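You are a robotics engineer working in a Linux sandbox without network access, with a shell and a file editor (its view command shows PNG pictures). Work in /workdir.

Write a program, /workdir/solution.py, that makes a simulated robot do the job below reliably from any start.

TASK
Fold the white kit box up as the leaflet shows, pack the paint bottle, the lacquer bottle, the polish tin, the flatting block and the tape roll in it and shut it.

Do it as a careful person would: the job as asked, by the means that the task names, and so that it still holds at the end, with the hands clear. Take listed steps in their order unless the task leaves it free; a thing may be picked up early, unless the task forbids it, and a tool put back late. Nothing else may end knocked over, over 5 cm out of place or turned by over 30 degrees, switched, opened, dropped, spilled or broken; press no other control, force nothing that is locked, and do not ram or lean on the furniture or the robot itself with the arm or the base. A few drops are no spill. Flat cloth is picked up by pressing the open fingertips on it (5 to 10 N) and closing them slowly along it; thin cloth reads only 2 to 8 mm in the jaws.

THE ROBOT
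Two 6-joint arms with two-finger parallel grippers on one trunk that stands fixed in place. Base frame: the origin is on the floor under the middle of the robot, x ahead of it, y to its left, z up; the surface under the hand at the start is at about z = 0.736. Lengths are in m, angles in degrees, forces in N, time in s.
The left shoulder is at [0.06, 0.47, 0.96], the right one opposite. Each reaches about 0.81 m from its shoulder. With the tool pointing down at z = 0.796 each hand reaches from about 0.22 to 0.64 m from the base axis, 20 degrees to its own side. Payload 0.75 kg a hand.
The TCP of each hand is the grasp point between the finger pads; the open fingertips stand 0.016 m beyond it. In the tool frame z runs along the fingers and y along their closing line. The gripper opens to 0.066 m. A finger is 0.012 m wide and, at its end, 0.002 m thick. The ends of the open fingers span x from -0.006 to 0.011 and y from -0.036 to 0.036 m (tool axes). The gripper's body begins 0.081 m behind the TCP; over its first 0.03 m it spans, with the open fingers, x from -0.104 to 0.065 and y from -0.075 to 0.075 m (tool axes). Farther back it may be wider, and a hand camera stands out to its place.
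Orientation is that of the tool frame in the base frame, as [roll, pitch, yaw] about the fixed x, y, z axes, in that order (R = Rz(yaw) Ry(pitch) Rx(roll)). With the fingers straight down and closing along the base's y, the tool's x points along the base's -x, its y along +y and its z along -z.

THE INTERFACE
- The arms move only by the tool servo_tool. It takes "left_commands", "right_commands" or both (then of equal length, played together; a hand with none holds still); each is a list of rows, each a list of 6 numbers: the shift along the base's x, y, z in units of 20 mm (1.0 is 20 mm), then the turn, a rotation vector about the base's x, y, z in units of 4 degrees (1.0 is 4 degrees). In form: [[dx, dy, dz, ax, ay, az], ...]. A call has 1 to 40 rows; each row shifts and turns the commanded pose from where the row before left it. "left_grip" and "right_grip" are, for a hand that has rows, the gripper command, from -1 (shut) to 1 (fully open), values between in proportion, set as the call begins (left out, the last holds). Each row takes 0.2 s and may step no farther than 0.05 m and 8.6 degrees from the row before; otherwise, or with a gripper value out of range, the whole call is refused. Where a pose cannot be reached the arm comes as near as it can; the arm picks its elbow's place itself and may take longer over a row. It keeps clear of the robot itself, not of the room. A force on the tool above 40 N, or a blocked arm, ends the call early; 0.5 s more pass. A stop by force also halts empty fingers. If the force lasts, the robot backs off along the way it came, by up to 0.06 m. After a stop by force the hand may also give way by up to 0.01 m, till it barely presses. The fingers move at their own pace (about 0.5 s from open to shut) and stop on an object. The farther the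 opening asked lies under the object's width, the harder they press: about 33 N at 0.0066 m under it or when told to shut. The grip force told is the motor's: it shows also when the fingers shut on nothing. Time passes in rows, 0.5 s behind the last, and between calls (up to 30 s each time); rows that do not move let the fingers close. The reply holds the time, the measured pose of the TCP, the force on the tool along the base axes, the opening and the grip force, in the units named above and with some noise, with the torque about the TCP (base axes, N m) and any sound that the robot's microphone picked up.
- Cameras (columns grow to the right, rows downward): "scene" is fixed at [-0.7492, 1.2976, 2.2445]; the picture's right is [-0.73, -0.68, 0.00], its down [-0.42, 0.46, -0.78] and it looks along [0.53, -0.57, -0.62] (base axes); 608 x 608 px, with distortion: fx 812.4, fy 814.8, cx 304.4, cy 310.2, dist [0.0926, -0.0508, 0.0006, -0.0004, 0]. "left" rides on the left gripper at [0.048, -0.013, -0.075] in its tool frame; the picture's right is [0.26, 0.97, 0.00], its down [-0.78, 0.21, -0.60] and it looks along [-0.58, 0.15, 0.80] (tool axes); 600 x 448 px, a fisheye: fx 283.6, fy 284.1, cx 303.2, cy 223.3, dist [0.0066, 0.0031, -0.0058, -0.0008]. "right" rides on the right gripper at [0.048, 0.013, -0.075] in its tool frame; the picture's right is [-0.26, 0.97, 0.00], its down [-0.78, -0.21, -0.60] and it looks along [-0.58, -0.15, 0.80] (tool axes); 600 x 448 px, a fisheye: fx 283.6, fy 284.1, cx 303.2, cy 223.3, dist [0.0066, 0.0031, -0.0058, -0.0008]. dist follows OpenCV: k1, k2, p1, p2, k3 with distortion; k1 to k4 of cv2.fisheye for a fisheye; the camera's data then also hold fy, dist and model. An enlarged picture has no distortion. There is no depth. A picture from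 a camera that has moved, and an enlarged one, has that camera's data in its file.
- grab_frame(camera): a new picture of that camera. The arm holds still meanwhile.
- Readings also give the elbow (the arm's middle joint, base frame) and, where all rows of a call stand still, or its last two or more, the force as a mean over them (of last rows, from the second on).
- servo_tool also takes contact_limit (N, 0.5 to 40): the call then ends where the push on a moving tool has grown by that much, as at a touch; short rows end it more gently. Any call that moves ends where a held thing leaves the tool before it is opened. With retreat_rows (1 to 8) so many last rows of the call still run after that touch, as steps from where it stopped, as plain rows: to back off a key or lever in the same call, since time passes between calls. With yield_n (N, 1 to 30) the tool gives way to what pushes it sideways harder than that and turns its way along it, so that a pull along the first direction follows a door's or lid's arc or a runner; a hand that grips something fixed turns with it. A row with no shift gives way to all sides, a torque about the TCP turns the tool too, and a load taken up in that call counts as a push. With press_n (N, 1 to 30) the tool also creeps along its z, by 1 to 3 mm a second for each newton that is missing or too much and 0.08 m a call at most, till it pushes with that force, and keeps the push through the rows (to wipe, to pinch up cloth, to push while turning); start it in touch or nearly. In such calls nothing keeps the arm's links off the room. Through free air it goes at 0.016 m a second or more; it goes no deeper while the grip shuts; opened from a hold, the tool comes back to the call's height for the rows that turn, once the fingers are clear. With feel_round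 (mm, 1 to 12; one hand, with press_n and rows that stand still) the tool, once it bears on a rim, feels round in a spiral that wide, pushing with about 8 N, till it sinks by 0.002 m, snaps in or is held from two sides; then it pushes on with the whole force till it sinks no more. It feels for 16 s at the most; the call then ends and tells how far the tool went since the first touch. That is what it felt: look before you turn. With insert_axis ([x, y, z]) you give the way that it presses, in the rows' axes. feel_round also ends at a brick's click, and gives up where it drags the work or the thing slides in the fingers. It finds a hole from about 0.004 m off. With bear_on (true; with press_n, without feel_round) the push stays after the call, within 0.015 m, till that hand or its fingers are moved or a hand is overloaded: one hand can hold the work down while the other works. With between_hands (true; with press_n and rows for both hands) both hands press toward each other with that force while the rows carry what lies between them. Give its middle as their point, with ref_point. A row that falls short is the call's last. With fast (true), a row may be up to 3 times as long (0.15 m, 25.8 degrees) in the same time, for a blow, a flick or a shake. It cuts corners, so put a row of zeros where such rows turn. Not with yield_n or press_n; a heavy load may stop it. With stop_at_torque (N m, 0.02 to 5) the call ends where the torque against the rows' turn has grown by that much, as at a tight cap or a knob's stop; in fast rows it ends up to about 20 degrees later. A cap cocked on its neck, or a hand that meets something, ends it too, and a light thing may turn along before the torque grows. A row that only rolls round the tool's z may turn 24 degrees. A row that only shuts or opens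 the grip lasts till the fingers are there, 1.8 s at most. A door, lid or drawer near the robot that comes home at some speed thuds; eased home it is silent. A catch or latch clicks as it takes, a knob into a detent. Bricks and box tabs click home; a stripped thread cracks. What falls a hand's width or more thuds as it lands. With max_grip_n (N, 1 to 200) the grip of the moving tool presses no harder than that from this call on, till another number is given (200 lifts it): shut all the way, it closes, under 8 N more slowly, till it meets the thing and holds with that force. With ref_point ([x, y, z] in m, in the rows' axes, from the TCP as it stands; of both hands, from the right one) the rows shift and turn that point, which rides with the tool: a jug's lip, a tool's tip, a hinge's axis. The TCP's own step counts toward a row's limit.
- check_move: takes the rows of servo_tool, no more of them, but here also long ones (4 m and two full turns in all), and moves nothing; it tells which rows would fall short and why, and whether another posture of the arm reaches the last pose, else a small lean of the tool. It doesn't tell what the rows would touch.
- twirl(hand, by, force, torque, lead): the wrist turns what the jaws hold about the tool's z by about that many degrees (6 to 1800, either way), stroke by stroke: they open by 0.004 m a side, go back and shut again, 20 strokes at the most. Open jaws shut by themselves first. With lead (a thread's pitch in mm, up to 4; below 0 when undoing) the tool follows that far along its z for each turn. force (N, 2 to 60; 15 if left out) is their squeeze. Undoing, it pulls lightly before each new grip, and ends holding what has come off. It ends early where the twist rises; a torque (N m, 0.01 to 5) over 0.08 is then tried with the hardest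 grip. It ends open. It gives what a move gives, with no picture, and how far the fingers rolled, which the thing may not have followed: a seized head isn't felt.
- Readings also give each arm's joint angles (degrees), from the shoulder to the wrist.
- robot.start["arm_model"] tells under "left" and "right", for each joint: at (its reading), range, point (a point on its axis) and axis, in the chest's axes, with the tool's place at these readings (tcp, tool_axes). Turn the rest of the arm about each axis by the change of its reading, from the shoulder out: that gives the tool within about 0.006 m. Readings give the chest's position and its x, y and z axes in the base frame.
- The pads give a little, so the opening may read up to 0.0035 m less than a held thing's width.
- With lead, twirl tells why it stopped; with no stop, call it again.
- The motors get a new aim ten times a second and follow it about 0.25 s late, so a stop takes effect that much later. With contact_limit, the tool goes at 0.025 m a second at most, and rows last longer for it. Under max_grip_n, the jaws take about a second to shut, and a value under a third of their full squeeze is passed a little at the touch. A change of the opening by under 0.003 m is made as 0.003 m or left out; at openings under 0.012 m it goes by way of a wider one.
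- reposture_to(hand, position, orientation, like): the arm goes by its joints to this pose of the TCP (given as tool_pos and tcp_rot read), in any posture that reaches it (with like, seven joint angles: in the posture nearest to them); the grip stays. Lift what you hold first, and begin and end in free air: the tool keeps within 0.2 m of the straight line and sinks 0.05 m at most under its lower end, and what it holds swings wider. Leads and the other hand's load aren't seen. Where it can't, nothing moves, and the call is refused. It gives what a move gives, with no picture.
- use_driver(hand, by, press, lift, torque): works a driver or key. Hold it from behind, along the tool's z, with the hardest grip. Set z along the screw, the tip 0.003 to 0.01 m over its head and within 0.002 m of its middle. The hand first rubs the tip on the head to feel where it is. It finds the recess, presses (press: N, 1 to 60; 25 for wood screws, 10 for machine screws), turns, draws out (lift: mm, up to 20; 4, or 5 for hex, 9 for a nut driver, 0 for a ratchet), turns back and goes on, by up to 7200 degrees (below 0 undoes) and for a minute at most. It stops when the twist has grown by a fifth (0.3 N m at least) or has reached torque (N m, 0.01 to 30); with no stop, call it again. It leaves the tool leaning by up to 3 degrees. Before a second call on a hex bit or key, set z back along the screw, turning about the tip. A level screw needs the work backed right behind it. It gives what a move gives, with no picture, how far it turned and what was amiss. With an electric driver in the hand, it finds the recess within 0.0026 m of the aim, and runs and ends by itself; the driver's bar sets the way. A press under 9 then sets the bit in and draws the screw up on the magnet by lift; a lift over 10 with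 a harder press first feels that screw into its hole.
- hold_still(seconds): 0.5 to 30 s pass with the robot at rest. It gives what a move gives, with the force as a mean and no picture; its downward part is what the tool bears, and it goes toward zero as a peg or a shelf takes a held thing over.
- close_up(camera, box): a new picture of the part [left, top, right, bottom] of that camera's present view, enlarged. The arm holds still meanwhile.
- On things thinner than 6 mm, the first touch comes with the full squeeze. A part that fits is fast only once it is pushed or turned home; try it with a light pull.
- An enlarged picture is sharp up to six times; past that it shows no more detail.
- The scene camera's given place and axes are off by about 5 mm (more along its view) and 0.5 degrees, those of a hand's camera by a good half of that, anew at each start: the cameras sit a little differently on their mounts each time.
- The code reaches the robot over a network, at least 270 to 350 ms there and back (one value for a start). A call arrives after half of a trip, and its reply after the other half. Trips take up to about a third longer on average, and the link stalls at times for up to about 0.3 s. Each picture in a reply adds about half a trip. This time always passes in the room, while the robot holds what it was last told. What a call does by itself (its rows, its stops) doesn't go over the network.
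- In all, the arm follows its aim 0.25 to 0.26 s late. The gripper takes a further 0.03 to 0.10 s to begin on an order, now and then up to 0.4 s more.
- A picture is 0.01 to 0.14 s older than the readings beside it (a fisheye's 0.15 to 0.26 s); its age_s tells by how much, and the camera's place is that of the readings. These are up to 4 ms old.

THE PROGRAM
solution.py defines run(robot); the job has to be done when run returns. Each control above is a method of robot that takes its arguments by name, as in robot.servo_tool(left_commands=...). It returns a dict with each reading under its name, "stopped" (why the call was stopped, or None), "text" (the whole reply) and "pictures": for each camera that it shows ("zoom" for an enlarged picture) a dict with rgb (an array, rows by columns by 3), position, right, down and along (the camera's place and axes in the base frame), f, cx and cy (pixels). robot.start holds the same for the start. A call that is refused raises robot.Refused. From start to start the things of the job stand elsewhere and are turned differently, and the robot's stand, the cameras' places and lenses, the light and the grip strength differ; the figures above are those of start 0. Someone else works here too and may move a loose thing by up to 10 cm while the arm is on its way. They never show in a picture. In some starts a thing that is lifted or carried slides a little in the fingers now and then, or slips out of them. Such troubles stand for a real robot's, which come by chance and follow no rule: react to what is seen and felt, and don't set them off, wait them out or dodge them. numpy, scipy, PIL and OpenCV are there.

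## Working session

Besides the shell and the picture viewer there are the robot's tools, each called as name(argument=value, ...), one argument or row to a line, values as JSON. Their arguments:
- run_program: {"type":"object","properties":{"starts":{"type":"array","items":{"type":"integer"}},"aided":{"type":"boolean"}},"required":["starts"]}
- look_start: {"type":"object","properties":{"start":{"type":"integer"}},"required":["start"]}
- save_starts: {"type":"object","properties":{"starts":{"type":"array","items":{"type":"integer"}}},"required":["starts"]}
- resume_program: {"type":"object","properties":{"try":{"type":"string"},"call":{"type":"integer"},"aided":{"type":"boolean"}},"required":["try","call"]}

Start 0 reads:
time: 0.0
left_tool_pos: [0.3411, 0.094, 1.0387]
left_tcp_rot: [179.4, -0.5, 179.9]
left_ft_force: [-0.9, 1.3, -0.1]
left_moment: [-0.02, 0.0, -0.01]
left_width: 0.0661
left_grip_force: 0.1
left_joint angles: [53.2, 23.3, 0.0, 61.6, 0.0, 95.9, 53.1]
left_elbow: [0.164, 0.3312, 1.212]
right_tool_pos: [0.3689, -0.197, 0.9945]
right_tcp_rot: [-179.5, -0.5, 180.0]
right_ft_force: [-0.3, 0.4, -0.3]
right_moment: [-0.05, -0.01, 0.02]
right_width: 0.0661
right_grip_force: 0.1
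right_joint angles: [41.5, 11.6, 0.0, 87.6, 0.0, 81.6, 41.4]
right_elbow: [0.149, -0.3909, 1.2421]
chest position: [0.0003, -0.0001, 0.96]
chest axes: [[1.0, -0.0004, 0.0], [0.0004, 1.0, 0.0], [0.0, 0.0, 1.0]]
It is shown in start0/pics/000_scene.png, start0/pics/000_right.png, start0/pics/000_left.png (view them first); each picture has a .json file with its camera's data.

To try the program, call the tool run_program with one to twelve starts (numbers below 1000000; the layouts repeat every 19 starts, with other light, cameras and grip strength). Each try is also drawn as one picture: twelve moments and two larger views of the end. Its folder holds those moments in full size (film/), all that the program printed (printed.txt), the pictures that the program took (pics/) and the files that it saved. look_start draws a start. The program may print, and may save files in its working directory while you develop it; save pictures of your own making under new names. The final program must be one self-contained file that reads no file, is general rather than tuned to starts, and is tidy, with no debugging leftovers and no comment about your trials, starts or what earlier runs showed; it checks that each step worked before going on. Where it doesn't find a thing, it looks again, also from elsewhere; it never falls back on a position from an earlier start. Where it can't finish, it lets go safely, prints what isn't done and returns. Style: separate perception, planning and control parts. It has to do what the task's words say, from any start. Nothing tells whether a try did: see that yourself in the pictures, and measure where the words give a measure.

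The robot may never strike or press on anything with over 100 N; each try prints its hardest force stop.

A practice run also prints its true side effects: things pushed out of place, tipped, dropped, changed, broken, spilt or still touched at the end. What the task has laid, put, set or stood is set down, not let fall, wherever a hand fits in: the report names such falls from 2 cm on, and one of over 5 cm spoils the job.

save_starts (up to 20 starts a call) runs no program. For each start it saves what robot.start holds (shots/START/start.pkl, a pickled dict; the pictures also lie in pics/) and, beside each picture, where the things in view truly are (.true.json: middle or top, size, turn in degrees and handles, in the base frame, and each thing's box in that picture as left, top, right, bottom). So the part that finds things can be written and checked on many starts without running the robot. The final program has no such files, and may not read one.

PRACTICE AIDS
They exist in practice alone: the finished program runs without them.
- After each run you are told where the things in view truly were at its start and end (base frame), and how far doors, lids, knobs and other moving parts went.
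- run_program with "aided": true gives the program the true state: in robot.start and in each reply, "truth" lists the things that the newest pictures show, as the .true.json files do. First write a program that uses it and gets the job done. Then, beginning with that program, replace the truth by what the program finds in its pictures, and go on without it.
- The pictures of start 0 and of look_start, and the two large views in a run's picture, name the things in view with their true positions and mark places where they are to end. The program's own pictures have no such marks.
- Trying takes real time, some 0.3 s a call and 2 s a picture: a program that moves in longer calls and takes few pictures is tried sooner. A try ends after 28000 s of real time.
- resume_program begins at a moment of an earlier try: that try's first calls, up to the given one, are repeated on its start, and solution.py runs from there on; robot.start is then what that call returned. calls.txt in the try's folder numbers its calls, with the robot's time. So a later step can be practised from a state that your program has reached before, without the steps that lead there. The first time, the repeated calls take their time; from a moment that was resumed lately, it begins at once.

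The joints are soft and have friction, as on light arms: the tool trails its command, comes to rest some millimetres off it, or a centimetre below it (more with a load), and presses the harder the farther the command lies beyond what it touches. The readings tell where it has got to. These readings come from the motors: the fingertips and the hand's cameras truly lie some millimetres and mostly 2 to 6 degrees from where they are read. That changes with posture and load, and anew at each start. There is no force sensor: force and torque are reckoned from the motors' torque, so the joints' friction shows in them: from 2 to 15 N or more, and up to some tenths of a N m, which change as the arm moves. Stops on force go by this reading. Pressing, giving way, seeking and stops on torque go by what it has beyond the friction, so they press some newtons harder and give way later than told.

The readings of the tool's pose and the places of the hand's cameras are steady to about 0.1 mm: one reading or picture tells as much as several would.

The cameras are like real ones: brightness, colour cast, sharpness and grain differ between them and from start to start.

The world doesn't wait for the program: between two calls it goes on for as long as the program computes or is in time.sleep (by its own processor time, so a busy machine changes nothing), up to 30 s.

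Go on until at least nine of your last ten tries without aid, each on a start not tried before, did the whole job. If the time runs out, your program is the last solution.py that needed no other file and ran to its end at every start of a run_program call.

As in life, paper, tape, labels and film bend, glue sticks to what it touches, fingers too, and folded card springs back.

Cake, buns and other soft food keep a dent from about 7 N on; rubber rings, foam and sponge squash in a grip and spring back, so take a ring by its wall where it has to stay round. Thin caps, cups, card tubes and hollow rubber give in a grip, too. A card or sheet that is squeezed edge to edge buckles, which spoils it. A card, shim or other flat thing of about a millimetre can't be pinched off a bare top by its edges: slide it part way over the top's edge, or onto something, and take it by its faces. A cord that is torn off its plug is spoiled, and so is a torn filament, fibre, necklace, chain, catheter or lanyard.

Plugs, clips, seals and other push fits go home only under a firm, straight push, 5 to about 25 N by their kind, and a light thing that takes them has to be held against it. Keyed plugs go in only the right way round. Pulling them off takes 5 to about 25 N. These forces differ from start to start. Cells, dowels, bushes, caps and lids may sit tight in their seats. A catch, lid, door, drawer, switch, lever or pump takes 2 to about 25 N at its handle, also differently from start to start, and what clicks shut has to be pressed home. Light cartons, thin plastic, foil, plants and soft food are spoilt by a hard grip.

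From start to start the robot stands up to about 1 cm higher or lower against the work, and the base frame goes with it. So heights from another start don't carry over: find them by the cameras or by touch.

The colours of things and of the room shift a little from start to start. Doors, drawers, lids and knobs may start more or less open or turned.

```bash
cd /workdir; ls -laR . | head -50; cat start0/pics/*.json; nproc; free -g; python3 -V
```

```text
.:
total 16
drwxr-xr-x  4 agent agent 4096 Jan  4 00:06 .
drwxr-xr-x 22 root  root  4096 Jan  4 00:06 ..
drwxr-xr-x  2 agent agent 4096 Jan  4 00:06 pics
drwxr-xr-x  3 agent agent 4096 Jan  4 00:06 start0

./pics:
total 8
drwxr-xr-x 2 agent agent 4096 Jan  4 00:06 .
drwxr-xr-x 4 agent agent 4096 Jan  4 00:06 ..

./start0:
total 12
drwxr-xr-x 3 agent agent 4096 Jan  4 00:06 .
drwxr-xr-x 4 agent agent 4096 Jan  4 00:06 ..
drwxr-xr-x 2 agent agent 4096 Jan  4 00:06 pics

./start0/pics:
total 1328
drwxr-xr-x 2 agent agent   4096 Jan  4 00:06 .
drwxr-xr-x 3 agent agent   4096 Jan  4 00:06 ..
-rw-r--r-- 1 agent agent    275 Jan  1  1970 000_left.json
-rw-r--r-- 1 agent agent 384889 Jan  1  1970 000_left.png
-rw-r--r-- 1 agent agent    277 Jan  1  1970 000_right.json
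-rw-r--r-- 1 agent agent 386792 Jan  1  1970 000_right.png
-rw-r--r-- 1 agent agent    279 Jan  1  1970 000_scene.json
-rw-r--r-- 1 agent agent 563242 Jan  1  1970 000_scene.png
{"position": [0.2943, 0.0798, 1.1146], "right": [-0.2553, 0.9668, 0.0134], "down": [0.7811, 0.1981, 0.5921], "along": [0.5698, 0.1617, -0.8057], "f": 283.6, "cx": 303.2, "cy": 223.3, "fy": 284.1, "dist": [0.0066, 0.0031, -0.0058, -0.0008], "model": "fisheye", "age_s": 0.243}{"position": [0.3214, -0.183, 1.0704], "right": [0.2551, 0.9668, -0.0111], "down": [0.7816, -0.1995, 0.5912], "along": [0.5693, -0.1595, -0.8065], "f": 283.6, "cx": 303.2, "cy": 223.3, "fy": 284.1, "dist": [0.0066, 0.0031, -0.0058, -0.0008], "model": "fisheye", "age_s": 0.237}{"position": [-0.7492, 1.2976, 2.2445], "right": [-0.7325, -0.6808, 0.0], "down": [-0.4245, 0.4567, -0.7818], "along": [0.5323, -0.5726, -0.6235], "f": 812.4, "cx": 304.4, "cy": 310.2, "fy": 814.8, "dist": [0.0926, -0.0508, 0.0006, -0.0004, 0], "model": "radial", "age_s": 0.047}2
               total        used        free      shared  buff/cache   available
Mem:               3           0           3           0           0           3
Swap:              0           0           0
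Python 3.13.15
```

View /workdir/start0/pics/000_scene.png

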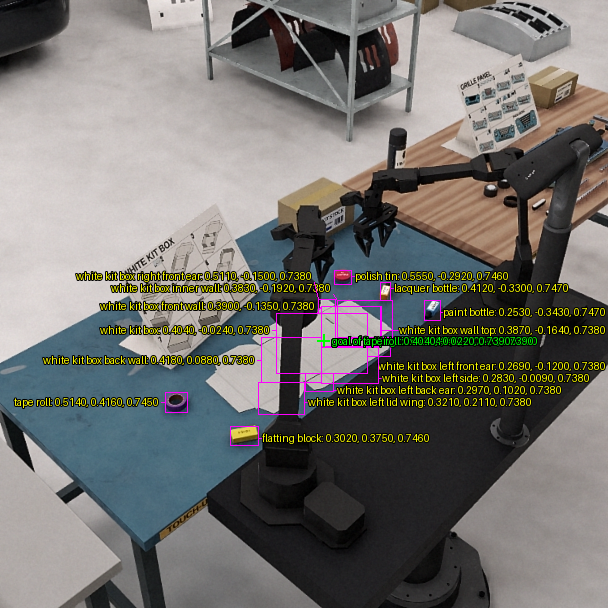

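View /workdir/start0/pics/000_right.png

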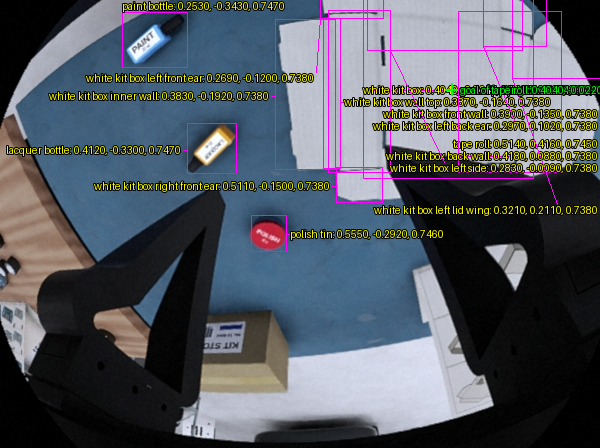

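View /workdir/start0/pics/000_left.png

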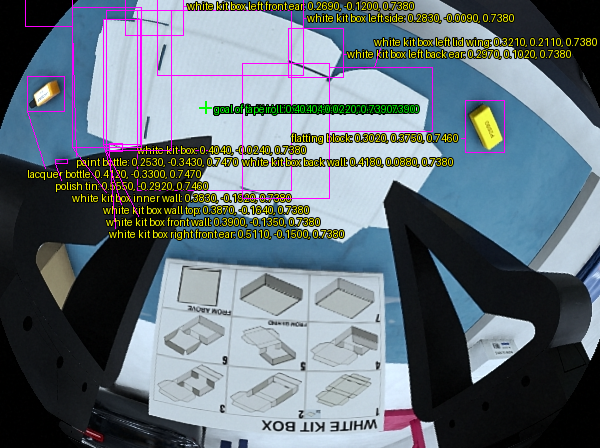

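save_starts(
  starts=[0,1,2,3,4,5,6,7,8,9,10,11,12,13,14,15,16,17,18],
)

```text
shots/0: start.pkl, pics/000_scene.true.json, pics/000_right.true.json, pics/000_left.true.json
shots/1: start.pkl, pics/000_scene.true.json, pics/000_right.true.json, pics/000_left.true.json
shots/2: start.pkl, pics/000_scene.true.json, pics/000_right.true.json, pics/000_left.true.json
shots/3: start.pkl, pics/000_scene.true.json, pics/000_right.true.json, pics/000_left.true.json
shots/4: start.pkl, pics/000_scene.true.json, pics/000_right.true.json, pics/000_left.true.json
shots/5: start.pkl, pics/000_scene.true.json, pics/000_right.true.json, pics/000_left.true.json
shots/6: start.pkl, pics/000_scene.true.json, pics/000_right.true.json, pics/000_left.true.json
shots/7: start.pkl, pics/000_scene.true.json, pics/000_right.true.json, pics/000_left.true.json
shots/8: start.pkl, pics/000_scene.true.json, pics/000_right.true.json, pics/000_left.true.json
shots/9: start.pkl, pics/000_scene.true.json, pics/000_right.true.json, pics/000_left.true.json
shots/10: start.pkl, pics/000_scene.true.json, pics/000_right.true.json, pics/000_left.true.json
shots/11: start.pkl, pics/000_scene.true.json, pics/000_right.true.json, pics/000_left.true.json
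shots/12: start.pkl, pics/000_scene.true.json, pics/000_right.true.json, pics/000_left.true.json
shots/13: start.pkl, pics/000_scene.true.json, pics/000_right.true.json, pics/000_left.true.json
shots/14: start.pkl, pics/000_scene.true.json, pics/000_right.true.json, pics/000_left.true.json
shots/15: start.pkl, pics/000_scene.true.json, pics/000_right.true.json, pics/000_left.true.json
shots/16: start.pkl, pics/000_scene.true.json, pics/000_right.true.json, pics/000_left.true.json
shots/17: start.pkl, pics/000_scene.true.json, pics/000_right.true.json, pics/000_left.true.json
shots/18: start.pkl, pics/000_scene.true.json, pics/000_right.true.json, pics/000_left.true.json
```

```bash
cd /workdir; ls -la shots/0 shots/0/pics; cat shots/0/pics/000_scene.true.json; echo; cat shots/0/pics/000_left.true.json; echo; python3 -c "
import pickle
s=pickle.load(open('shots/0/start.pkl','rb'))
for k,v in s.items():
    if k=='pictures':
        for c,p in v.items(): print(c,{a:(b.shape if a=='rgb' else b) for a,b in p.items()})
    else: print(k,v)
"; pip list 2>/dev/null
```

```text
shots/0:
total 2676
drwxr-xr-x  3 agent agent    4096 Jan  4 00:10 .
drwxr-xr-x 21 agent agent    4096 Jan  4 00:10 ..
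drwxr-xr-x  2 agent agent    4096 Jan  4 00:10 pics
-rw-r--r--  1 agent agent 2726712 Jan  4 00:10 start.pkl

shots/0/pics:
total 1312
drwxr-xr-x 2 agent agent   4096 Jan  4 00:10 .
drwxr-xr-x 3 agent agent   4096 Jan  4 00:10 ..
-rw-r--r-- 1 agent agent    275 Jan  1  1970 000_left.json
-rw-r--r-- 1 agent agent 368099 Jan  1  1970 000_left.png
-rw-r--r-- 1 agent agent   3272 Jan  1  1970 000_left.true.json
-rw-r--r-- 1 agent agent    277 Jan  1  1970 000_right.json
-rw-r--r-- 1 agent agent 375572 Jan  1  1970 000_right.png
-rw-r--r-- 1 agent agent   3280 Jan  1  1970 000_right.true.json
-rw-r--r-- 1 agent agent    279 Jan  1  1970 000_scene.json
-rw-r--r-- 1 agent agent 562957 Jan  1  1970 000_scene.png
-rw-r--r-- 1 agent agent   3321 Jan  1  1970 000_scene.true.json
{"time_s": 0.0, "things": [{"name": "white kit box", "centre": [0.404, -0.024, 0.738], "size": [0.193, 0.173, 0.003], "yaw": -7.0, "tilt": 0, "foot_top_z": [0.736, 0.739], "box": [276, 313, 367, 373]}, {"name": "paint bottle", "centre": [0.253, -0.343, 0.747], "size": [0.076, 0.024, 0.022], "yaw": 104.0, "tilt": 0, "foot_top_z": [0.736, 0.758], "box": [424, 300, 440, 320]}, {"name": "white kit box inside", "top": [0.404, -0.022, 0.739], "size": [0.166, 0.136], "yaw": -7.0}, {"name": "lacquer bottle", "centre": [0.412, -0.33, 0.747], "size": [0.076, 0.024, 0.022], "yaw": -64.0, "tilt": 0, "foot_top_z": [0.736, 0.758], "box": [380, 282, 390, 300]}, {"name": "polish tin", "centre": [0.555, -0.292, 0.746], "size": [0.051, 0.051, 0.02], "yaw": 45.0, "tilt": 0, "foot_top_z": [0.736, 0.756], "box": [334, 270, 351, 284]}, {"name": "flatting block", "centre": [0.302, 0.375, 0.746], "size": [0.064, 0.032, 0.02], "yaw": -122.0, "tilt": 0, "foot_top_z": [0.736, 0.756], "box": [230, 426, 258, 445]}, {"name": "tape roll",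 "centre": [0.514, 0.416, 0.745], "size": [0.054, 0.054, 0.018], "yaw": -108.0, "tilt": 0, "foot_top_z": [0.736, 0.754], "box": [165, 392, 187, 412]}, {"name": "white kit box inner wall", "centre": [0.383, -0.192, 0.738], "handles": [[0.381, -0.209, 0.738]], "moves": "turns", "axis": [-0.99, 0.12, 0.0], "pivot": [0.386, -0.167, 0.738], "now": -0.0, "shut_open": [90.0, 0.0], "box": [337, 300, 392, 337]}, {"name": "white kit box wall top", "centre": [0.387, -0.164, 0.738], "moves": "turns", "axis": [-0.99, 0.12, 0.0], "pivot": [0.387, -0.16, 0.738], "now": -0.0, "shut_open": [90.0, 0.0], "box": [335, 306, 381, 338]}, {"name": "white kit box front wall", "centre": [0.39, -0.135, 0.738], "moves": "turns", "axis": [-0.99, 0.12, 0.0], "pivot": [0.394, -0.11, 0.738], "now": -0.0, "shut_open": [90.0, 0.0], "box": [321, 306, 380, 346]}, {"name": "white kit box left front ear", "centre": [0.269, -0.12, 0.738], "handles": [[0.277, -0.144, 0.738]], "moves": "turns", "axis": [-0.99, 0.12, 0.0], "pivot": [0.272, -0.091, 0.738], "now": -0.0, "shut_open": [90.0, 0.0], "box": [367, 338, 390, 356]}, {"name": "white kit box right front ear", "centre": [0.511, -0.15, 0.738], "handles": [[0.504, -0.172, 0.738]], "moves": "turns", "axis": [-0.99, 0.12, 0.0], "pivot": [0.516, -0.121, 0.738], "now": -0.0, "shut_open": [90.0, 0.0], "box": [318, 299, 335, 313]}, {"name": "white kit box left back ear", "centre": [0.297, 0.102, 0.738], "handles": [[0.31, 0.123, 0.738]], "moves": "turns", "axis": [0.99, -0.12, 0.0], "pivot": [0.293, 0.074, 0.738], "now": 0.0, "shut_open": [90.0, 0.0], "box": [305, 373, 333, 391]}, {"name": "white kit box back wall", "centre": [0.418, 0.088, 0.738], "moves": "turns", "axis": [0.99, -0.12, 0.0], "pivot": [0.415, 0.062, 0.738], "now": -0.0, "shut_open": [90.0, 0.0], "box":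 [261, 337, 321, 382]}, {"name": "white kit box left side", "centre": [0.283, -0.009, 0.738], "moves": "turns", "axis": [0.12, 0.99, 0.0], "pivot": [0.308, -0.012, 0.738], "now": 0.0, "shut_open": [90.0, 0.0], "box": [321, 347, 378, 383]}, {"name": "white kit box left lid wing", "centre": [0.321, 0.211, 0.738], "handles": [[0.307, 0.225, 0.738]], "moves": "turns", "axis": [0.12, 0.99, 0.0], "pivot": [0.34, 0.205, 0.738], "now": 0.0, "shut_open": [90.0, 0.0], "box": [258, 382, 304, 414]}]}
{"time_s": 0.0, "things": [{"name": "white kit box", "centre": [0.404, -0.024, 0.738], "size": [0.193, 0.173, 0.003], "yaw": -7.0, "tilt": 0, "foot_top_z": [0.736, 0.739], "box": [137, 10, 291, 190]}, {"name": "paint bottle", "centre": [0.253, -0.343, 0.747], "size": [0.076, 0.024, 0.022], "yaw": 104.0, "tilt": 0, "foot_top_z": [0.736, 0.758], "box": [25, -21, 72, 26]}, {"name": "white kit box inside", "top": [0.404, -0.022, 0.739], "size": [0.166, 0.136], "yaw": -7.0}, {"name": "lacquer bottle", "centre": [0.412, -0.33, 0.747], "size": [0.076, 0.024, 0.022], "yaw": -64.0, "tilt": 0, "foot_top_z": [0.736, 0.758], "box": [27, 76, 64, 111]}, {"name": "polish tin", "centre": [0.555, -0.292, 0.746], "size": [0.051, 0.051, 0.02], "yaw": 45.0, "tilt": 0, "foot_top_z": [0.736, 0.756], "box": [55, 159, 67, 163]}, {"name": "flatting block", "centre": [0.302, 0.375, 0.746], "size": [0.064, 0.032, 0.02], "yaw": -122.0, "tilt": 0, "foot_top_z": [0.736, 0.756], "box": [465, 100, 504, 152]}, {"name": "tape roll", "centre": [0.514, 0.416, 0.745], "size": [0.054, 0.054, 0.018], "yaw": -108.0, "tilt": 0, "foot_top_z": [0.736, 0.754]}, {"name": "white kit box inner wall", "centre": [0.383, -0.192, 0.738], "handles": [[0.381, -0.209, 0.738]], "moves": "turns", "axis": [-0.99, 0.12, 0.0], "pivot": [0.386,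 -0.167, 0.738], "now": -0.0, "shut_open": [90.0, 0.0], "box": [72, 7, 141, 147]}, {"name": "white kit box wall top", "centre": [0.387, -0.164, 0.738], "moves": "turns", "axis": [-0.99, 0.12, 0.0], "pivot": [0.387, -0.16, 0.738], "now": -0.0, "shut_open": [90.0, 0.0], "box": [103, 19, 140, 144]}, {"name": "white kit box front wall", "centre": [0.39, -0.135, 0.738], "moves": "turns", "axis": [-0.99, 0.12, 0.0], "pivot": [0.394, -0.11, 0.738], "now": -0.0, "shut_open": [90.0, 0.0], "box": [106, 10, 171, 150]}, {"name": "white kit box left front ear", "centre": [0.269, -0.12, 0.738], "handles": [[0.277, -0.144, 0.738]], "moves": "turns", "axis": [-0.99, 0.12, 0.0], "pivot": [0.272, -0.091, 0.738], "now": -0.0, "shut_open": [90.0, 0.0], "box": [125, -19, 183, 35]}, {"name": "white kit box right front ear", "centre": [0.511, -0.15, 0.738], "handles": [[0.504, -0.172, 0.738]], "moves": "turns", "axis": [-0.99, 0.12, 0.0], "pivot": [0.516, -0.121, 0.738], "now": -0.0, "shut_open": [90.0, 0.0], "box": [109, 143, 122, 151]}, {"name": "white kit box left back ear", "centre": [0.297, 0.102, 0.738], "handles": [[0.31, 0.123, 0.738]], "moves": "turns", "axis": [0.99, -0.12, 0.0], "pivot": [0.293, 0.074, 0.738], "now": 0.0, "shut_open": [90.0, 0.0], "box": [288, 28, 343, 77]}, {"name": "white kit box back wall", "centre": [0.418, 0.088, 0.738], "moves": "turns", "axis": [0.99, -0.12, 0.0], "pivot": [0.415, 0.062, 0.738], "now": -0.0, "shut_open": [90.0, 0.0], "box": [242, 63, 329, 198]}, {"name": "white kit box left side", "centre": [0.283, -0.009, 0.738], "moves": "turns", "axis": [0.12, 0.99, 0.0], "pivot": [0.308, -0.012, 0.738], "now": 0.0, "shut_open": [90.0, 0.0], "box": [157, -23, 303, 75]}, {"name": "white kit box left lid wing", "centre": [0.321, 0.211, 0.738], "handles": [[0.307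, 0.225, 0.738]], "moves": "turns", "axis": [0.12, 0.99, 0.0], "pivot": [0.34, 0.205, 0.738], "now": 0.0, "shut_open": [90.0, 0.0], "box": [329, 67, 432, 131]}]}
stopped None
text time: 0.0
left_tool_pos: [0.3411, 0.094, 1.0387]
left_tcp_rot: [179.4, -0.5, 179.9]
left_ft_force: [-0.9, 1.3, -0.1]
left_moment: [-0.02, 0.0, -0.01]
left_width: 0.0661
left_grip_force: 0.1
left_joint angles: [53.2, 23.3, 0.0, 61.6, 0.0, 95.9, 53.1]
left_elbow: [0.164, 0.3312, 1.212]
right_tool_pos: [0.3689, -0.197, 0.9945]
right_tcp_rot: [-179.5, -0.5, 180.0]
right_ft_force: [-0.3, 0.4, -0.3]
right_moment: [-0.05, -0.01, 0.02]
right_width: 0.0661
right_grip_force: 0.1
right_joint angles: [41.5, 11.6, 0.0, 87.6, 0.0, 81.6, 41.4]
right_elbow: [0.149, -0.3909, 1.2421]
chest position: [0.0003, -0.0001, 0.96]
chest axes: [[1.0, -0.0004, 0.0], [0.0004, 1.0, 0.0], [0.0, 0.0, 1.0]]
time 0.0
left_tool_pos [0.3411, 0.094, 1.0387]
left_tcp_rot [179.4, -0.5, 179.9]
left_ft_force [-0.9, 1.3, -0.1]
left_moment [-0.02, 0.0, -0.01]
left_width 0.0661
left_grip_force 0.1
left_joint angles [53.2, 23.3, 0.0, 61.6, 0.0, 95.9, 53.1]
left_elbow [0.164, 0.3312, 1.212]
right_tool_pos [0.3689, -0.197, 0.9945]
right_tcp_rot [-179.5, -0.5, 180.0]
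right_ft_force [-0.3, 0.4, -0.3]
right_moment [-0.05, -0.01, 0.02]
right_width 0.0661
right_grip_force 0.1
right_joint angles [41.5, 11.6, 0.0, 87.6, 0.0, 81.6, 41.4]
right_elbow [0.149, -0.3909, 1.2421]
chest position [0.0003, -0.0001, 0.96]
chest axes [[1.0, -0.0004, 0.0], [0.0004, 1.0, 0.0], [0.0, 0.0, 1.0]]
scene {'position': array([-0.7492,  1.2976,  2.2445]), 'right': array([-0.7325, -0.6808,  0.    ]), 'down': array([-0.4245,  0.4567, -0.7818]), 'along': array([ 0.5323, -0.5726, -0.6235]), 'f': 812.4, 'cx': 304.4, 'cy': 310.2, 'fy': 814.8, 'dist': array([ 0.0926, -0.0508,  0.0006, -0.0004,  0.    ]), 'model': 'radial', 'age_s': 0.047, 'rgb': (608, 608, 3)}
right {'position': array([ 0.3214, -0.183 ,  1.0704]), 'right': array([ 0.2551,  0.9668, -0.0111]), 'down': array([ 0.7816, -0.1995,  0.5912]), 'along': array([ 0.5693, -0.1595, -0.8065]), 'f': 283.6, 'cx': 303.2, 'cy': 223.3, 'fy': 284.1, 'dist': array([ 0.0066,  0.0031, -0.0058, -0.0008]), 'model': 'fisheye', 'age_s': 0.237, 'rgb': (448, 600, 3)}
left {'position': array([0.2943, 0.0798, 1.1146]), 'right': array([-0.2553,  0.9668,  0.0134]), 'down': array([0.7811, 0.1981, 0.5921]), 'along': array([ 0.5698,  0.1617, -0.8057]), 'f': 283.6, 'cx': 303.2, 'cy': 223.3, 'fy': 284.1, 'dist': array([ 0.0066,  0.0031, -0.0058, -0.0008]), 'model': 'fisheye', 'age_s': 0.243, 'rgb': (448, 600, 3)}
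arm_model {'left': {'at': [53.2, 23.3, 0.0, 61.61, 0.02, 95.91, 53.1], 'range': [[-175.0, 175.0], [-104.0, 70.0], [0.0, 0.0], [2.0, 178.0], [-175.0, 175.0], [-105.0, 126.0], [-175.0, 175.0]], 'point': [[0.06, 0.47, -0.0481], [0.06, 0.47, 0.0], [0.06, 0.47, 0.0], [0.1638, 0.3312, 0.252], [0.2832, 0.1717, 0.2698], [0.3428, 0.0919, 0.2786], [0.3419, 0.0931, 0.1739]], 'axis': [[0.0, 0.0, -1.0], [0.8007, 0.599, 0.0], [0.0, 0.0, 0.0], [0.8007, 0.599, 0.0], [-0.5967, 0.7976, -0.0888], [0.8007, 0.599, -0.0004], [0.0088, -0.0112, 0.9999]], 'slides': [False, False, False, False, False, False, False], 'tcp': [0.3412, 0.0942, 0.0789], 'tool_axes': [[-1.0, 0.0009, 0.008], [0.001, 0.9999, 0.0112], [-0.008, 0.0112, -0.9999]]}, 'right': {'at': [41.53, 11.59, 0.0, 87.55, -0.03, 81.6, 41.44], 'range': [[-175.0, 175.0], [-104.0, 70.0], [0.0, 0.0], [2.0, 178.0], [-175.0, 175.0], [-105.0, 126.0], [-175.0, 175.0]], 'point': [[0.06, -0.47, -0.048], [0.06, -0.47, 0.0], [0.06, -0.47, 0.0], [0.1488, -0.3914, 0.2819], [0.2966, -0.2605, 0.2501], [0.3705, -0.195, 0.2342], [0.3695, -0.1959, 0.1295]], 'axis': [[0.0, 0.0, 1.0], [-0.663, 0.7486, 0.0], [0.0, 0.0, 0.0], [-0.663, 0.7486, 0.0], [0.7391, 0.6546, -0.1589], [-0.663, 0.7486, -0.0005], [-0.0094, -0.009, -0.9999]], 'slides': [False, False, False, False, False, False, False], 'tcp': [0.3687, -0.1968, 0.0345], 'tool_axes': [[-1.0, -0.0008, 0.0087], [-0.0009, 1.0, -0.009], [-0.0086, -0.009, -0.9999]]}}
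```

```bash
cd /workdir; python3 -c "
import json,glob
import numpy as np
for s in range(19):
    d={}
    for c in ['scene','left','right']:
        for t in json.load(open(f'shots/{s}/pics/000_{c}.true.json'))['things']:
            d.setdefault(t['name'],t)
    b=d['white kit box']
    print(s,'box',b['centre'],b['size'],b['yaw'], d['white kit box inside']['size'])
    for n in ['paint bottle','lacquer bottle','polish tin','flatting block','tape roll']:
        if n in d: print('    ',n,d[n]['centre'],d[n]['size'],d[n]['yaw'],d[n]['tilt'])
    print('    ',[n.replace('white kit box ','') for n in d if n.startswith('white kit box ')], [n for n in d if not n.startswith('white kit')][5:])
"
python3 -c "
from PIL import Image
ims=[Image.open(f'/workdir/shots/{s}/pics/000_scene.png') for s in range(19)]
for k in range(0,19,9):
    W=Image.new('RGB',(608*3,608*3))
    for i,im in enumerate(ims[k:k+9]): W.paste(im,((i%3)*608,(i//3)*608))
    W.save(f'/tmp/sc{k}.png')
"; python3 -c "
import cv2,scipy,numpy;print(cv2.__version__,scipy.__version__,numpy.__version__)
import importlib
for m in ['mujoco','matplotlib','torch','numba','sklearn','skimage']:
    try: importlib.import_module(m); print(m,'ok')
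    except Exception as e: print(m,'no')
"; which gcc g++ cc
```

```text
0 box [0.404, -0.024, 0.738] [0.193, 0.173, 0.003] -7.0 [0.166, 0.136]
     paint bottle [0.253, -0.343, 0.747] [0.076, 0.024, 0.022] 104.0 0
     lacquer bottle [0.412, -0.33, 0.747] [0.076, 0.024, 0.022] -64.0 0
     polish tin [0.555, -0.292, 0.746] [0.051, 0.051, 0.02] 45.0 0
     flatting block [0.302, 0.375, 0.746] [0.064, 0.032, 0.02] -122.0 0
     tape roll [0.514, 0.416, 0.745] [0.054, 0.054, 0.018] -108.0 0
     ['inside', 'inner wall', 'wall top', 'front wall', 'left front ear', 'right front ear', 'left back ear', 'back wall', 'left side', 'left lid wing'] []
1 box [0.43, -0.096, 0.747] [0.193, 0.173, 0.003] 14.0 [0.166, 0.136]
     paint bottle [0.547, -0.428, 0.757] [0.076, 0.024, 0.022] 160.0 0
     lacquer bottle [0.48, -0.359, 0.757] [0.076, 0.024, 0.022] 2.0 0
     polish tin [0.674, -0.299, 0.756] [0.051, 0.051, 0.02] 50.0 0
     flatting block [0.308, 0.335, 0.756] [0.064, 0.032, 0.02] 126.0 0
     tape roll [0.427, 0.452, 0.755] [0.054, 0.054, 0.018] 109.0 0
     ['inside', 'left front ear', 'inner wall', 'wall top', 'front wall', 'lid', 'left lid wing', 'lid flap', 'back wall', 'left side'] []
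2 box [0.386, -0.033, 0.747] [0.193, 0.173, 0.003] -21.0 [0.166, 0.136]
     paint bottle [0.328, -0.468, 0.756] [0.076, 0.024, 0.022] 158.0 0
     lacquer bottle [0.255, -0.353, 0.756] [0.076, 0.024, 0.022] 73.0 0
     polish tin [0.405, -0.339, 0.755] [0.051, 0.051, 0.02] -3.0 0
     flatting block [0.379, 0.376, 0.755] [0.064, 0.032, 0.02] -61.0 0
     tape roll [0.379, 0.499, 0.754] [0.054, 0.054, 0.018] -119.0 0
     ['inside', 'wall top', 'front wall', 'inner wall', 'left front ear', 'right front ear', 'left side', 'left back ear', 'right side', 'back wall'] []
3 box [0.446, 0.1, 0.742] [0.193, 0.173, 0.003] -4.0 [0.166, 0.136]
     paint bottle [0.381, -0.228, 0.751] [0.076, 0.024, 0.022] 158.0 0
     lacquer bottle [0.485, -0.271, 0.751] [0.076, 0.024, 0.022] 11.0 0
     polish tin [0.605, -0.165, 0.75] [0.051, 0.051, 0.02] -48.0 0
     flatting block [0.305, 0.55, 0.75] [0.064, 0.032, 0.02] -27.0 0
     tape roll [0.417, 0.528, 0.749] [0.054, 0.054, 0.018] -5.0 0
     ['inside', 'left back ear', 'back wall', 'left side', 'left lid wing', 'lid', 'right back ear', 'left front ear', 'right lid wing', 'lid flap'] []
4 box [0.369, -0.116, 0.741] [0.193, 0.173, 0.003] 11.0 [0.166, 0.136]
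     paint bottle [0.317, -0.388, 0.75] [0.076, 0.024, 0.022] -111.0 0
     lacquer bottle [0.304, -0.492, 0.75] [0.076, 0.024, 0.022] 40.0 0
     polish tin [0.509, -0.397, 0.749] [0.051, 0.051, 0.02] -84.0 0
     flatting block [0.405, 0.342, 0.749] [0.064, 0.032, 0.02] -79.0 0
     tape roll [0.384, 0.449, 0.748] [0.054, 0.054, 0.018] -152.0 0
     ['inside', 'inner wall', 'wall top', 'front wall', 'right front ear', 'back wall', 'left back ear', 'lid', 'left lid wing', 'left front ear'] []
5 box [0.435, -0.19, 0.75] [0.193, 0.173, 0.003] -11.0 [0.166, 0.136]
     paint bottle [0.242, -0.477, 0.76] [0.076, 0.024, 0.022] 154.0 0
     lacquer bottle [0.476, -0.443, 0.76] [0.076, 0.024, 0.022] 23.0 0
     polish tin [0.425, -0.591, 0.759] [0.051, 0.051, 0.02] -169.0 0
     flatting block [0.481, 0.206, 0.759] [0.064, 0.032, 0.02] 172.0 0
     tape roll [0.366, 0.233, 0.758] [0.054, 0.054, 0.018] 41.0 0
     ['inside', 'left lid wing', 'left back ear', 'lid', 'back wall', 'left side', 'inner wall', 'left front ear', 'wall top', 'lid flap'] []
6 box [0.39, -0.05, 0.742] [0.193, 0.173, 0.003] 0.0 [0.166, 0.136]
     paint bottle [0.35, -0.336, 0.751] [0.076, 0.024, 0.022] -85.0 0
     lacquer bottle [0.384, -0.455, 0.751] [0.076, 0.024, 0.022] -91.0 0
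     polish tin [0.49, -0.34, 0.75] [0.051, 0.051, 0.02] 131.0 0
     flatting block [0.283, 0.336, 0.75] [0.064, 0.032, 0.02] -37.0 0
     tape roll [0.444, 0.369, 0.749] [0.054, 0.054, 0.018] 100.0 0
     ['inside', 'back wall', 'left back ear', 'lid', 'left lid wing', 'left side', 'right back ear', 'right lid wing', 'left front ear', 'right side'] []
7 box [0.4, 0.053, 0.735] [0.193, 0.173, 0.003] -173.0 [0.166, 0.136]
     paint bottle [0.38, -0.348, 0.745] [0.076, 0.024, 0.022] 126.0 0
     lacquer bottle [0.334, -0.531, 0.745] [0.076, 0.024, 0.022] -17.0 0
     polish tin [0.258, -0.351, 0.744] [0.051, 0.051, 0.02] -64.0 0
     flatting block [0.512, 0.312, 0.744] [0.064, 0.032, 0.02] 119.0 0
     tape roll [0.389, 0.318, 0.743] [0.054, 0.054, 0.018] 57.0 0
     ['inside', 'lid flap', 'lid', 'right side', 'right lid wing', 'front wall', 'back wall', 'right front ear', 'right back ear', 'wall top'] []
8 box [0.488, -0.014, 0.734] [0.193, 0.173, 0.003] 179.0 [0.166, 0.136]
     paint bottle [0.297, -0.326, 0.743] [0.076, 0.024, 0.022] 13.0 0
     lacquer bottle [0.553, -0.424, 0.743] [0.076, 0.024, 0.022] 93.0 0
     polish tin [0.366, -0.42, 0.742] [0.051, 0.051, 0.02] 127.0 0
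     flatting block [0.403, 0.297, 0.742] [0.064, 0.032, 0.02] -30.0 0
     tape roll [0.574, 0.3, 0.741] [0.054, 0.054, 0.018] -81.0 0
     ['inside', 'right lid wing', 'lid', 'lid flap', 'back wall', 'right back ear', 'right front ear', 'left lid wing', 'right side', 'front wall'] []
9 box [0.471, -0.101, 0.744] [0.193, 0.173, 0.003] -6.0 [0.166, 0.136]
     paint bottle [0.33, -0.361, 0.753] [0.076, 0.024, 0.022] 138.0 0
     lacquer bottle [0.589, -0.413, 0.753] [0.076, 0.024, 0.022] 154.0 0
     polish tin [0.418, -0.401, 0.752] [0.051, 0.051, 0.02] -78.0 0
     flatting block [0.59, 0.388, 0.752] [0.064, 0.032, 0.02] 178.0 0
     tape roll [0.466, 0.332, 0.751] [0.054, 0.054, 0.018] 148.0 0
     ['inside', 'left lid wing', 'left back ear', 'lid', 'back wall', 'left side', 'lid flap', 'left front ear', 'inner wall', 'wall top'] []
10 box [0.356, -0.07, 0.75] [0.193, 0.173, 0.003] -3.0 [0.166, 0.136]
     paint bottle [0.386, -0.389, 0.76] [0.076, 0.024, 0.022] -23.0 0
     lacquer bottle [0.548, -0.428, 0.76] [0.076, 0.024, 0.022] 76.0 0
     polish tin [0.374, -0.473, 0.759] [0.051, 0.051, 0.02] -59.0 0
     flatting block [0.376, 0.355, 0.759] [0.064, 0.032, 0.02] -115.0 0
     tape roll [0.537, 0.278, 0.758] [0.054, 0.054, 0.018] -12.0 0
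     ['inside', 'right front ear', 'inner wall', 'wall top', 'front wall', 'back wall', 'lid', 'left back ear', 'left lid wing', 'right back ear'] []
11 box [0.401, -0.042, 0.742] [0.193, 0.173, 0.003] -19.0 [0.166, 0.136]
     paint bottle [0.304, -0.329, 0.752] [0.076, 0.024, 0.022] -17.0 0
     lacquer bottle [0.379, -0.398, 0.752] [0.076, 0.024, 0.022] -180.0 0
     polish tin [0.533, -0.254, 0.751] [0.051, 0.051, 0.02] 166.0 0
     flatting block [0.344, 0.332, 0.751] [0.064, 0.032, 0.02] -81.0 0
     tape roll [0.641, 0.282, 0.75] [0.054, 0.054, 0.018] 14.0 0
     ['inside', 'left back ear', 'right front ear', 'back wall', 'left lid wing', 'left side', 'inner wall', 'lid', 'wall top', 'front wall'] []
12 box [0.418, -0.044, 0.738] [0.193, 0.173, 0.003] -10.0 [0.166, 0.136]
     paint bottle [0.29, -0.341, 0.747] [0.076, 0.024, 0.022] 27.0 0
     lacquer bottle [0.363, -0.437, 0.747] [0.076, 0.024, 0.022] 12.0 0
     polish tin [0.503, -0.291, 0.746] [0.051, 0.051, 0.02] -26.0 0
     flatting block [0.389, 0.406, 0.746] [0.064, 0.032, 0.02] 123.0 0
     tape roll [0.569, 0.441, 0.745] [0.054, 0.054, 0.018] 59.0 0
     ['inside', 'left back ear', 'back wall', 'left lid wing', 'left side', 'lid', 'left front ear', 'front wall', 'wall top', 'inner wall'] []
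13 box [0.424, -0.05, 0.74] [0.193, 0.173, 0.003] -22.0 [0.166, 0.136]
     paint bottle [0.351, -0.291, 0.75] [0.076, 0.024, 0.022] 68.0 0
     lacquer bottle [0.287, -0.436, 0.75] [0.076, 0.024, 0.022] -127.0 0
     polish tin [0.369, -0.424, 0.749] [0.051, 0.051, 0.02] 167.0 0
     flatting block [0.471, 0.481, 0.749] [0.064, 0.032, 0.02] 176.0 0
     tape roll [0.548, 0.385, 0.748] [0.054, 0.054, 0.018] -167.0 0
     ['inside', 'inner wall', 'wall top', 'front wall', 'right front ear', 'left back ear', 'left front ear', 'left lid wing', 'right side', 'left side'] []
14 box [0.463, -0.107, 0.732] [0.193, 0.173, 0.003] 3.0 [0.166, 0.136]
     paint bottle [0.318, -0.362, 0.741] [0.076, 0.024, 0.022] 102.0 0
     lacquer bottle [0.516, -0.416, 0.741] [0.076, 0.024, 0.022] 152.0 0
     polish tin [0.422, -0.408, 0.74] [0.051, 0.051, 0.02] -71.0 0
     flatting block [0.538, 0.394, 0.74] [0.064, 0.032, 0.02] -17.0 0
     tape roll [0.324, 0.201, 0.739] [0.054, 0.054, 0.018] -45.0 0
     ['inside', 'left lid wing', 'left back ear', 'lid', 'back wall', 'left front ear', 'inner wall', 'wall top', 'front wall', 'left side'] []
15 box [0.523, -0.022, 0.751] [0.193, 0.173, 0.003] 9.0 [0.166, 0.136]
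     paint bottle [0.422, -0.35, 0.761] [0.076, 0.024, 0.022] -122.0 0
     lacquer bottle [0.568, -0.415, 0.761] [0.076, 0.024, 0.022] 169.0 0
     polish tin [0.625, -0.28, 0.76] [0.051, 0.051, 0.02] -45.0 0
     flatting block [0.531, 0.389, 0.76] [0.064, 0.032, 0.02] 123.0 0
     tape roll [0.643, 0.414, 0.759] [0.054, 0.054, 0.018] 48.0 0
     ['inside', 'left lid wing', 'left back ear', 'lid', 'inner wall', 'back wall', 'left front ear', 'lid flap', 'wall top', 'front wall'] []
16 box [0.398, -0.078, 0.751] [0.193, 0.173, 0.003] 4.0 [0.166, 0.136]
     paint bottle [0.287, -0.369, 0.76] [0.076, 0.024, 0.022] 46.0 0
     lacquer bottle [0.503, -0.492, 0.76] [0.076, 0.024, 0.022] 74.0 0
     polish tin [0.462, -0.375, 0.759] [0.051, 0.051, 0.02] -38.0 0
     flatting block [0.439, 0.389, 0.759] [0.064, 0.032, 0.02] 148.0 0
     tape roll [0.611, 0.254, 0.758] [0.054, 0.054, 0.018] 39.0 0
     ['inside', 'back wall', 'lid', 'left back ear', 'left lid wing', 'inner wall', 'right lid wing', 'right back ear', 'lid flap', 'wall top'] []
17 box [0.484, -0.065, 0.742] [0.193, 0.173, 0.003] -13.0 [0.166, 0.136]
     paint bottle [0.361, -0.506, 0.751] [0.076, 0.024, 0.022] -32.0 0
     lacquer bottle [0.32, -0.287, 0.751] [0.076, 0.024, 0.022] 47.0 0
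     polish tin [0.479, -0.453, 0.75] [0.051, 0.051, 0.02] 72.0 0
     flatting block [0.462, 0.358, 0.75] [0.064, 0.032, 0.02] -39.0 0
     tape roll [0.638, 0.331, 0.749] [0.054, 0.054, 0.018] -56.0 0
     ['inside', 'left back ear', 'left side', 'left lid wing', 'inner wall', 'back wall', 'wall top', 'front wall', 'lid', 'left front ear'] []
18 box [0.337, 0.079, 0.732] [0.193, 0.173, 0.003] 21.0 [0.166, 0.136]
     paint bottle [0.252, -0.16, 0.741] [0.076, 0.024, 0.022] -90.0 0
     lacquer bottle [0.306, -0.273, 0.741] [0.076, 0.024, 0.022] -58.0 0
     polish tin [0.484, -0.347, 0.74] [0.051, 0.051, 0.02] -75.0 0
     flatting block [0.416, 0.634, 0.74] [0.064, 0.032, 0.02] 91.0 0
     tape roll [0.323, 0.558, 0.739] [0.054, 0.054, 0.018] -64.0 0
     ['inside', 'front wall', 'wall top', 'inner wall', 'left front ear', 'right lid wing', 'left side', 'right front ear', 'right back ear', 'right side'] []
4.12.0 1.16.1 2.3.5
mujoco ok
matplotlib no
torch no
numba no
sklearn no
skimage nowhich: no gcc in (/usr/local/sbin:/usr/local/bin:/usr/sbin:/usr/bin:/sbin:/bin)
which: no g++ in (/usr/local/sbin:/usr/local/bin:/usr/sbin:/usr/bin:/sbin:/bin)
which: no cc in (/usr/local/sbin:/usr/local/bin:/usr/sbin:/usr/bin:/sbin:/bin)
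```

View /tmp/sc0.png

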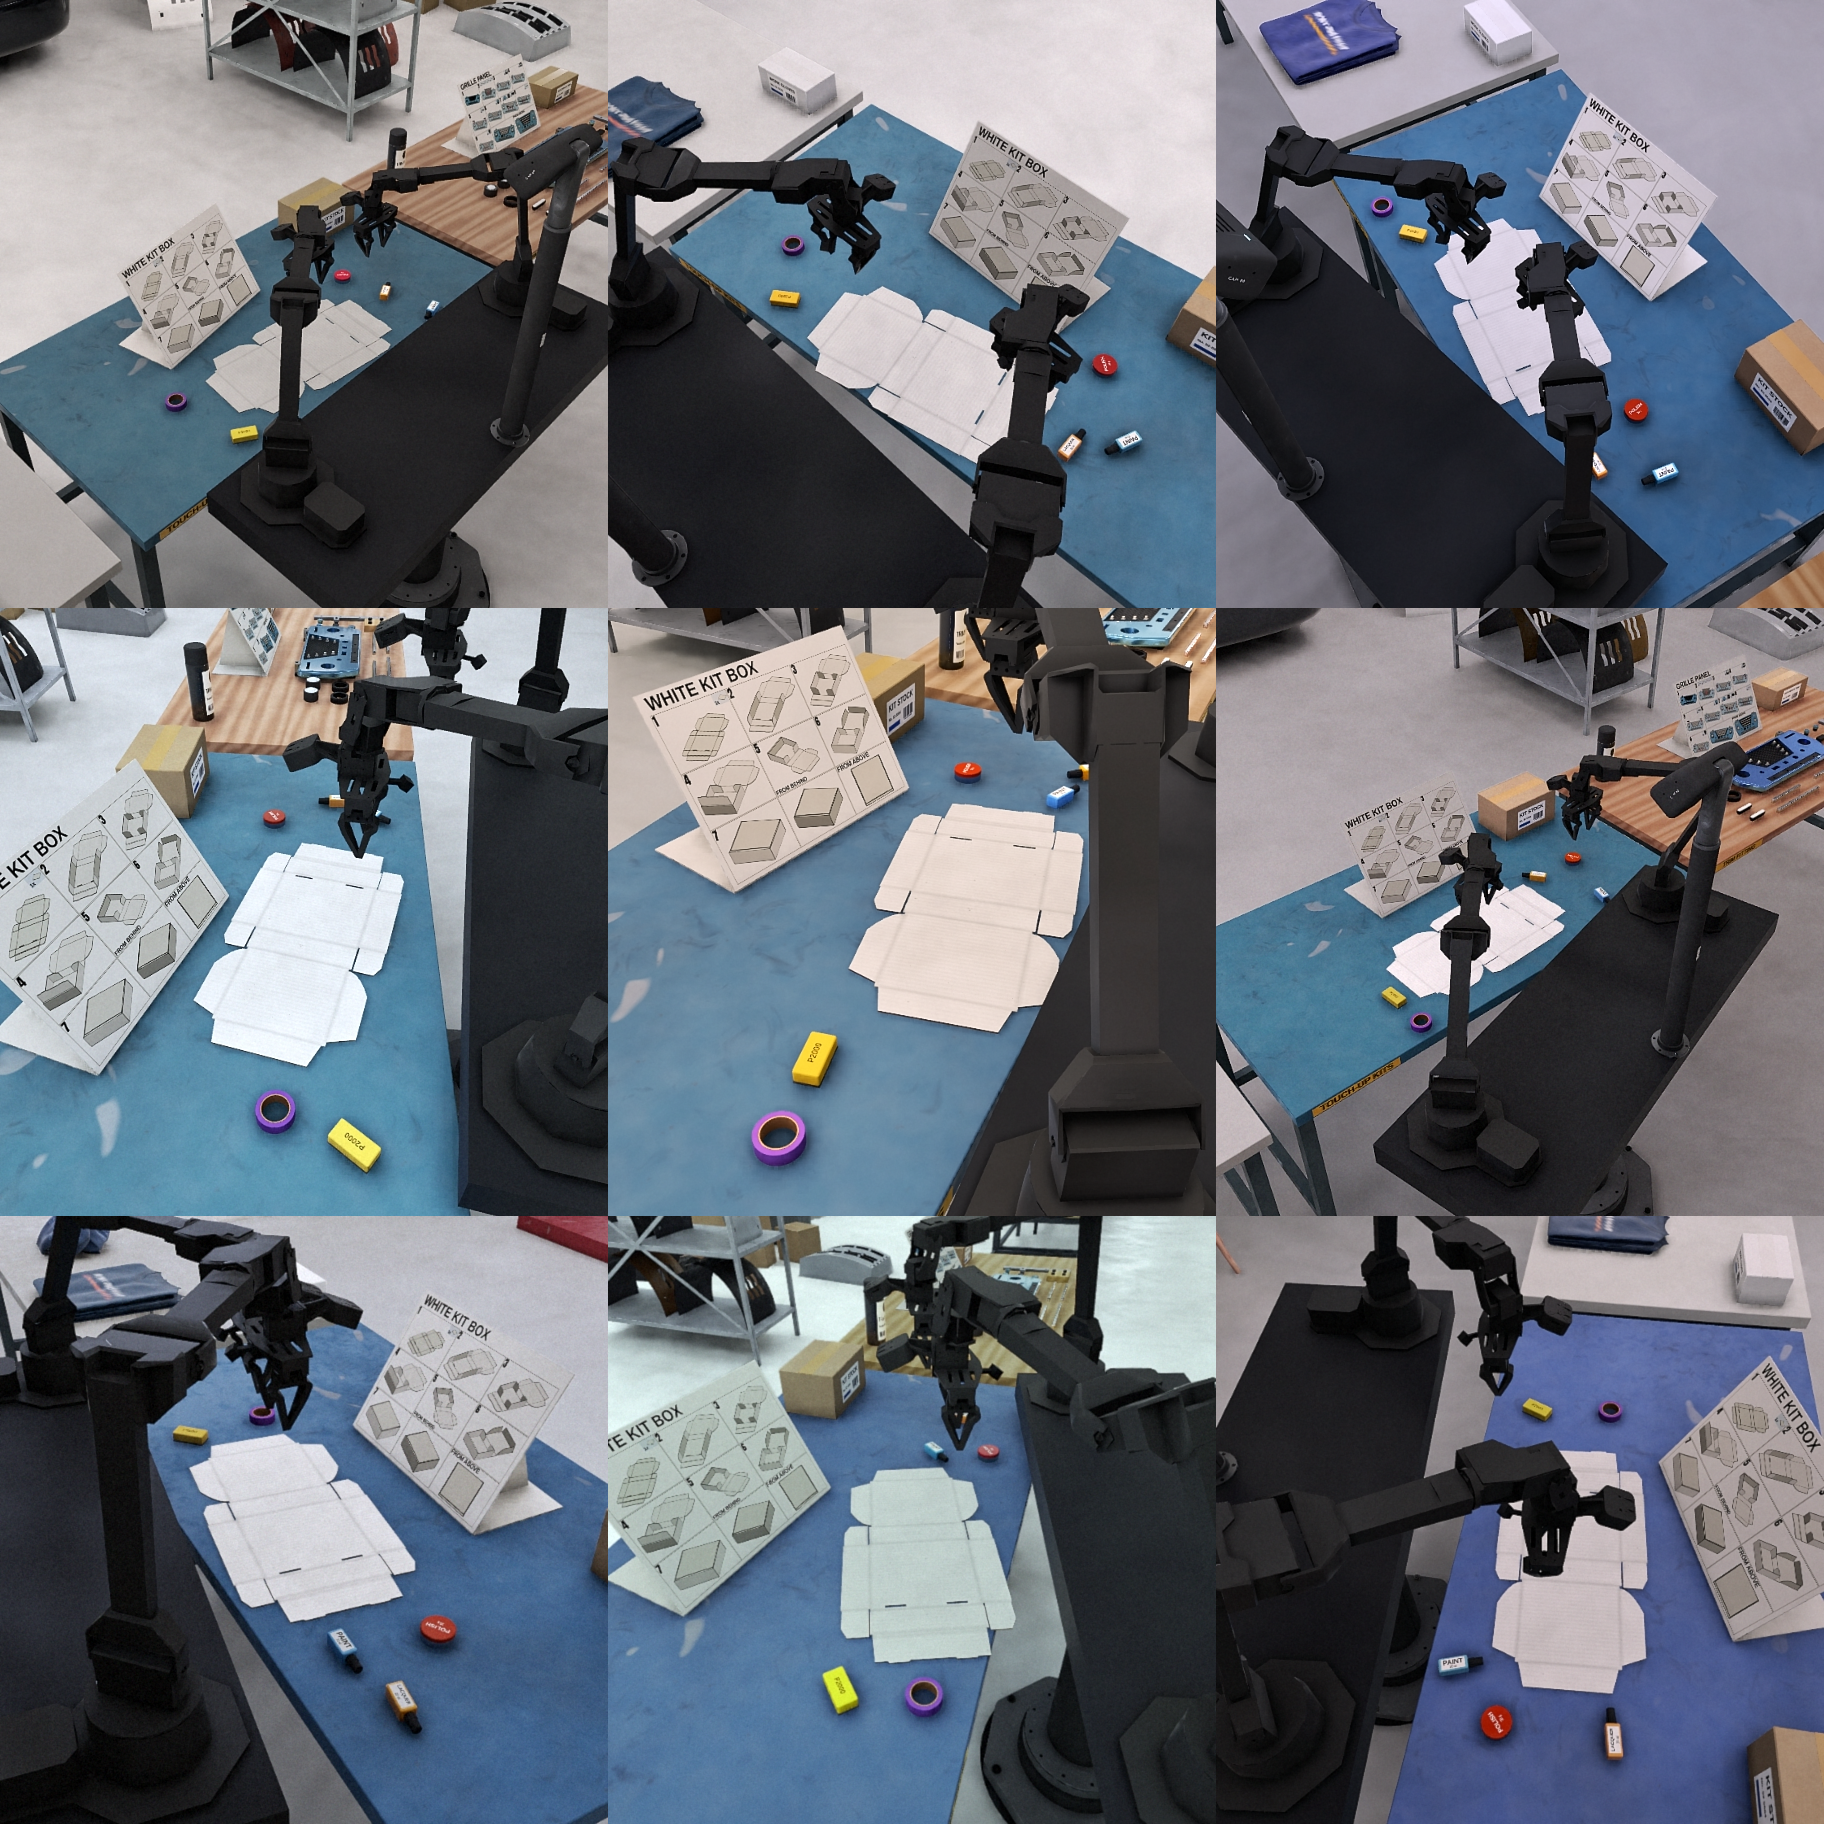

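```bash
cd /workdir; cat > solution.py <<'EOF'
import numpy as np, json
def run(robot):
    r=robot.close_up(camera="scene", box=[10,0,310,300])
    print(r.keys()); print(r['text'])
    print({k:v for k,v in r['pictures']['zoom'].items() if k!='rgb'})
    r=robot.close_up(camera="scene", box=[20,50,170,200])
    r=robot.close_up(camera="scene", box=[130,20,280,170])
    r=robot.close_up(camera="scene", box=[230,180,490,440])
    print(json.dumps(r.get('truth')))
    print([m for m in dir(robot) if not m.startswith('_')])
EOF
```

```text
(no output)
```

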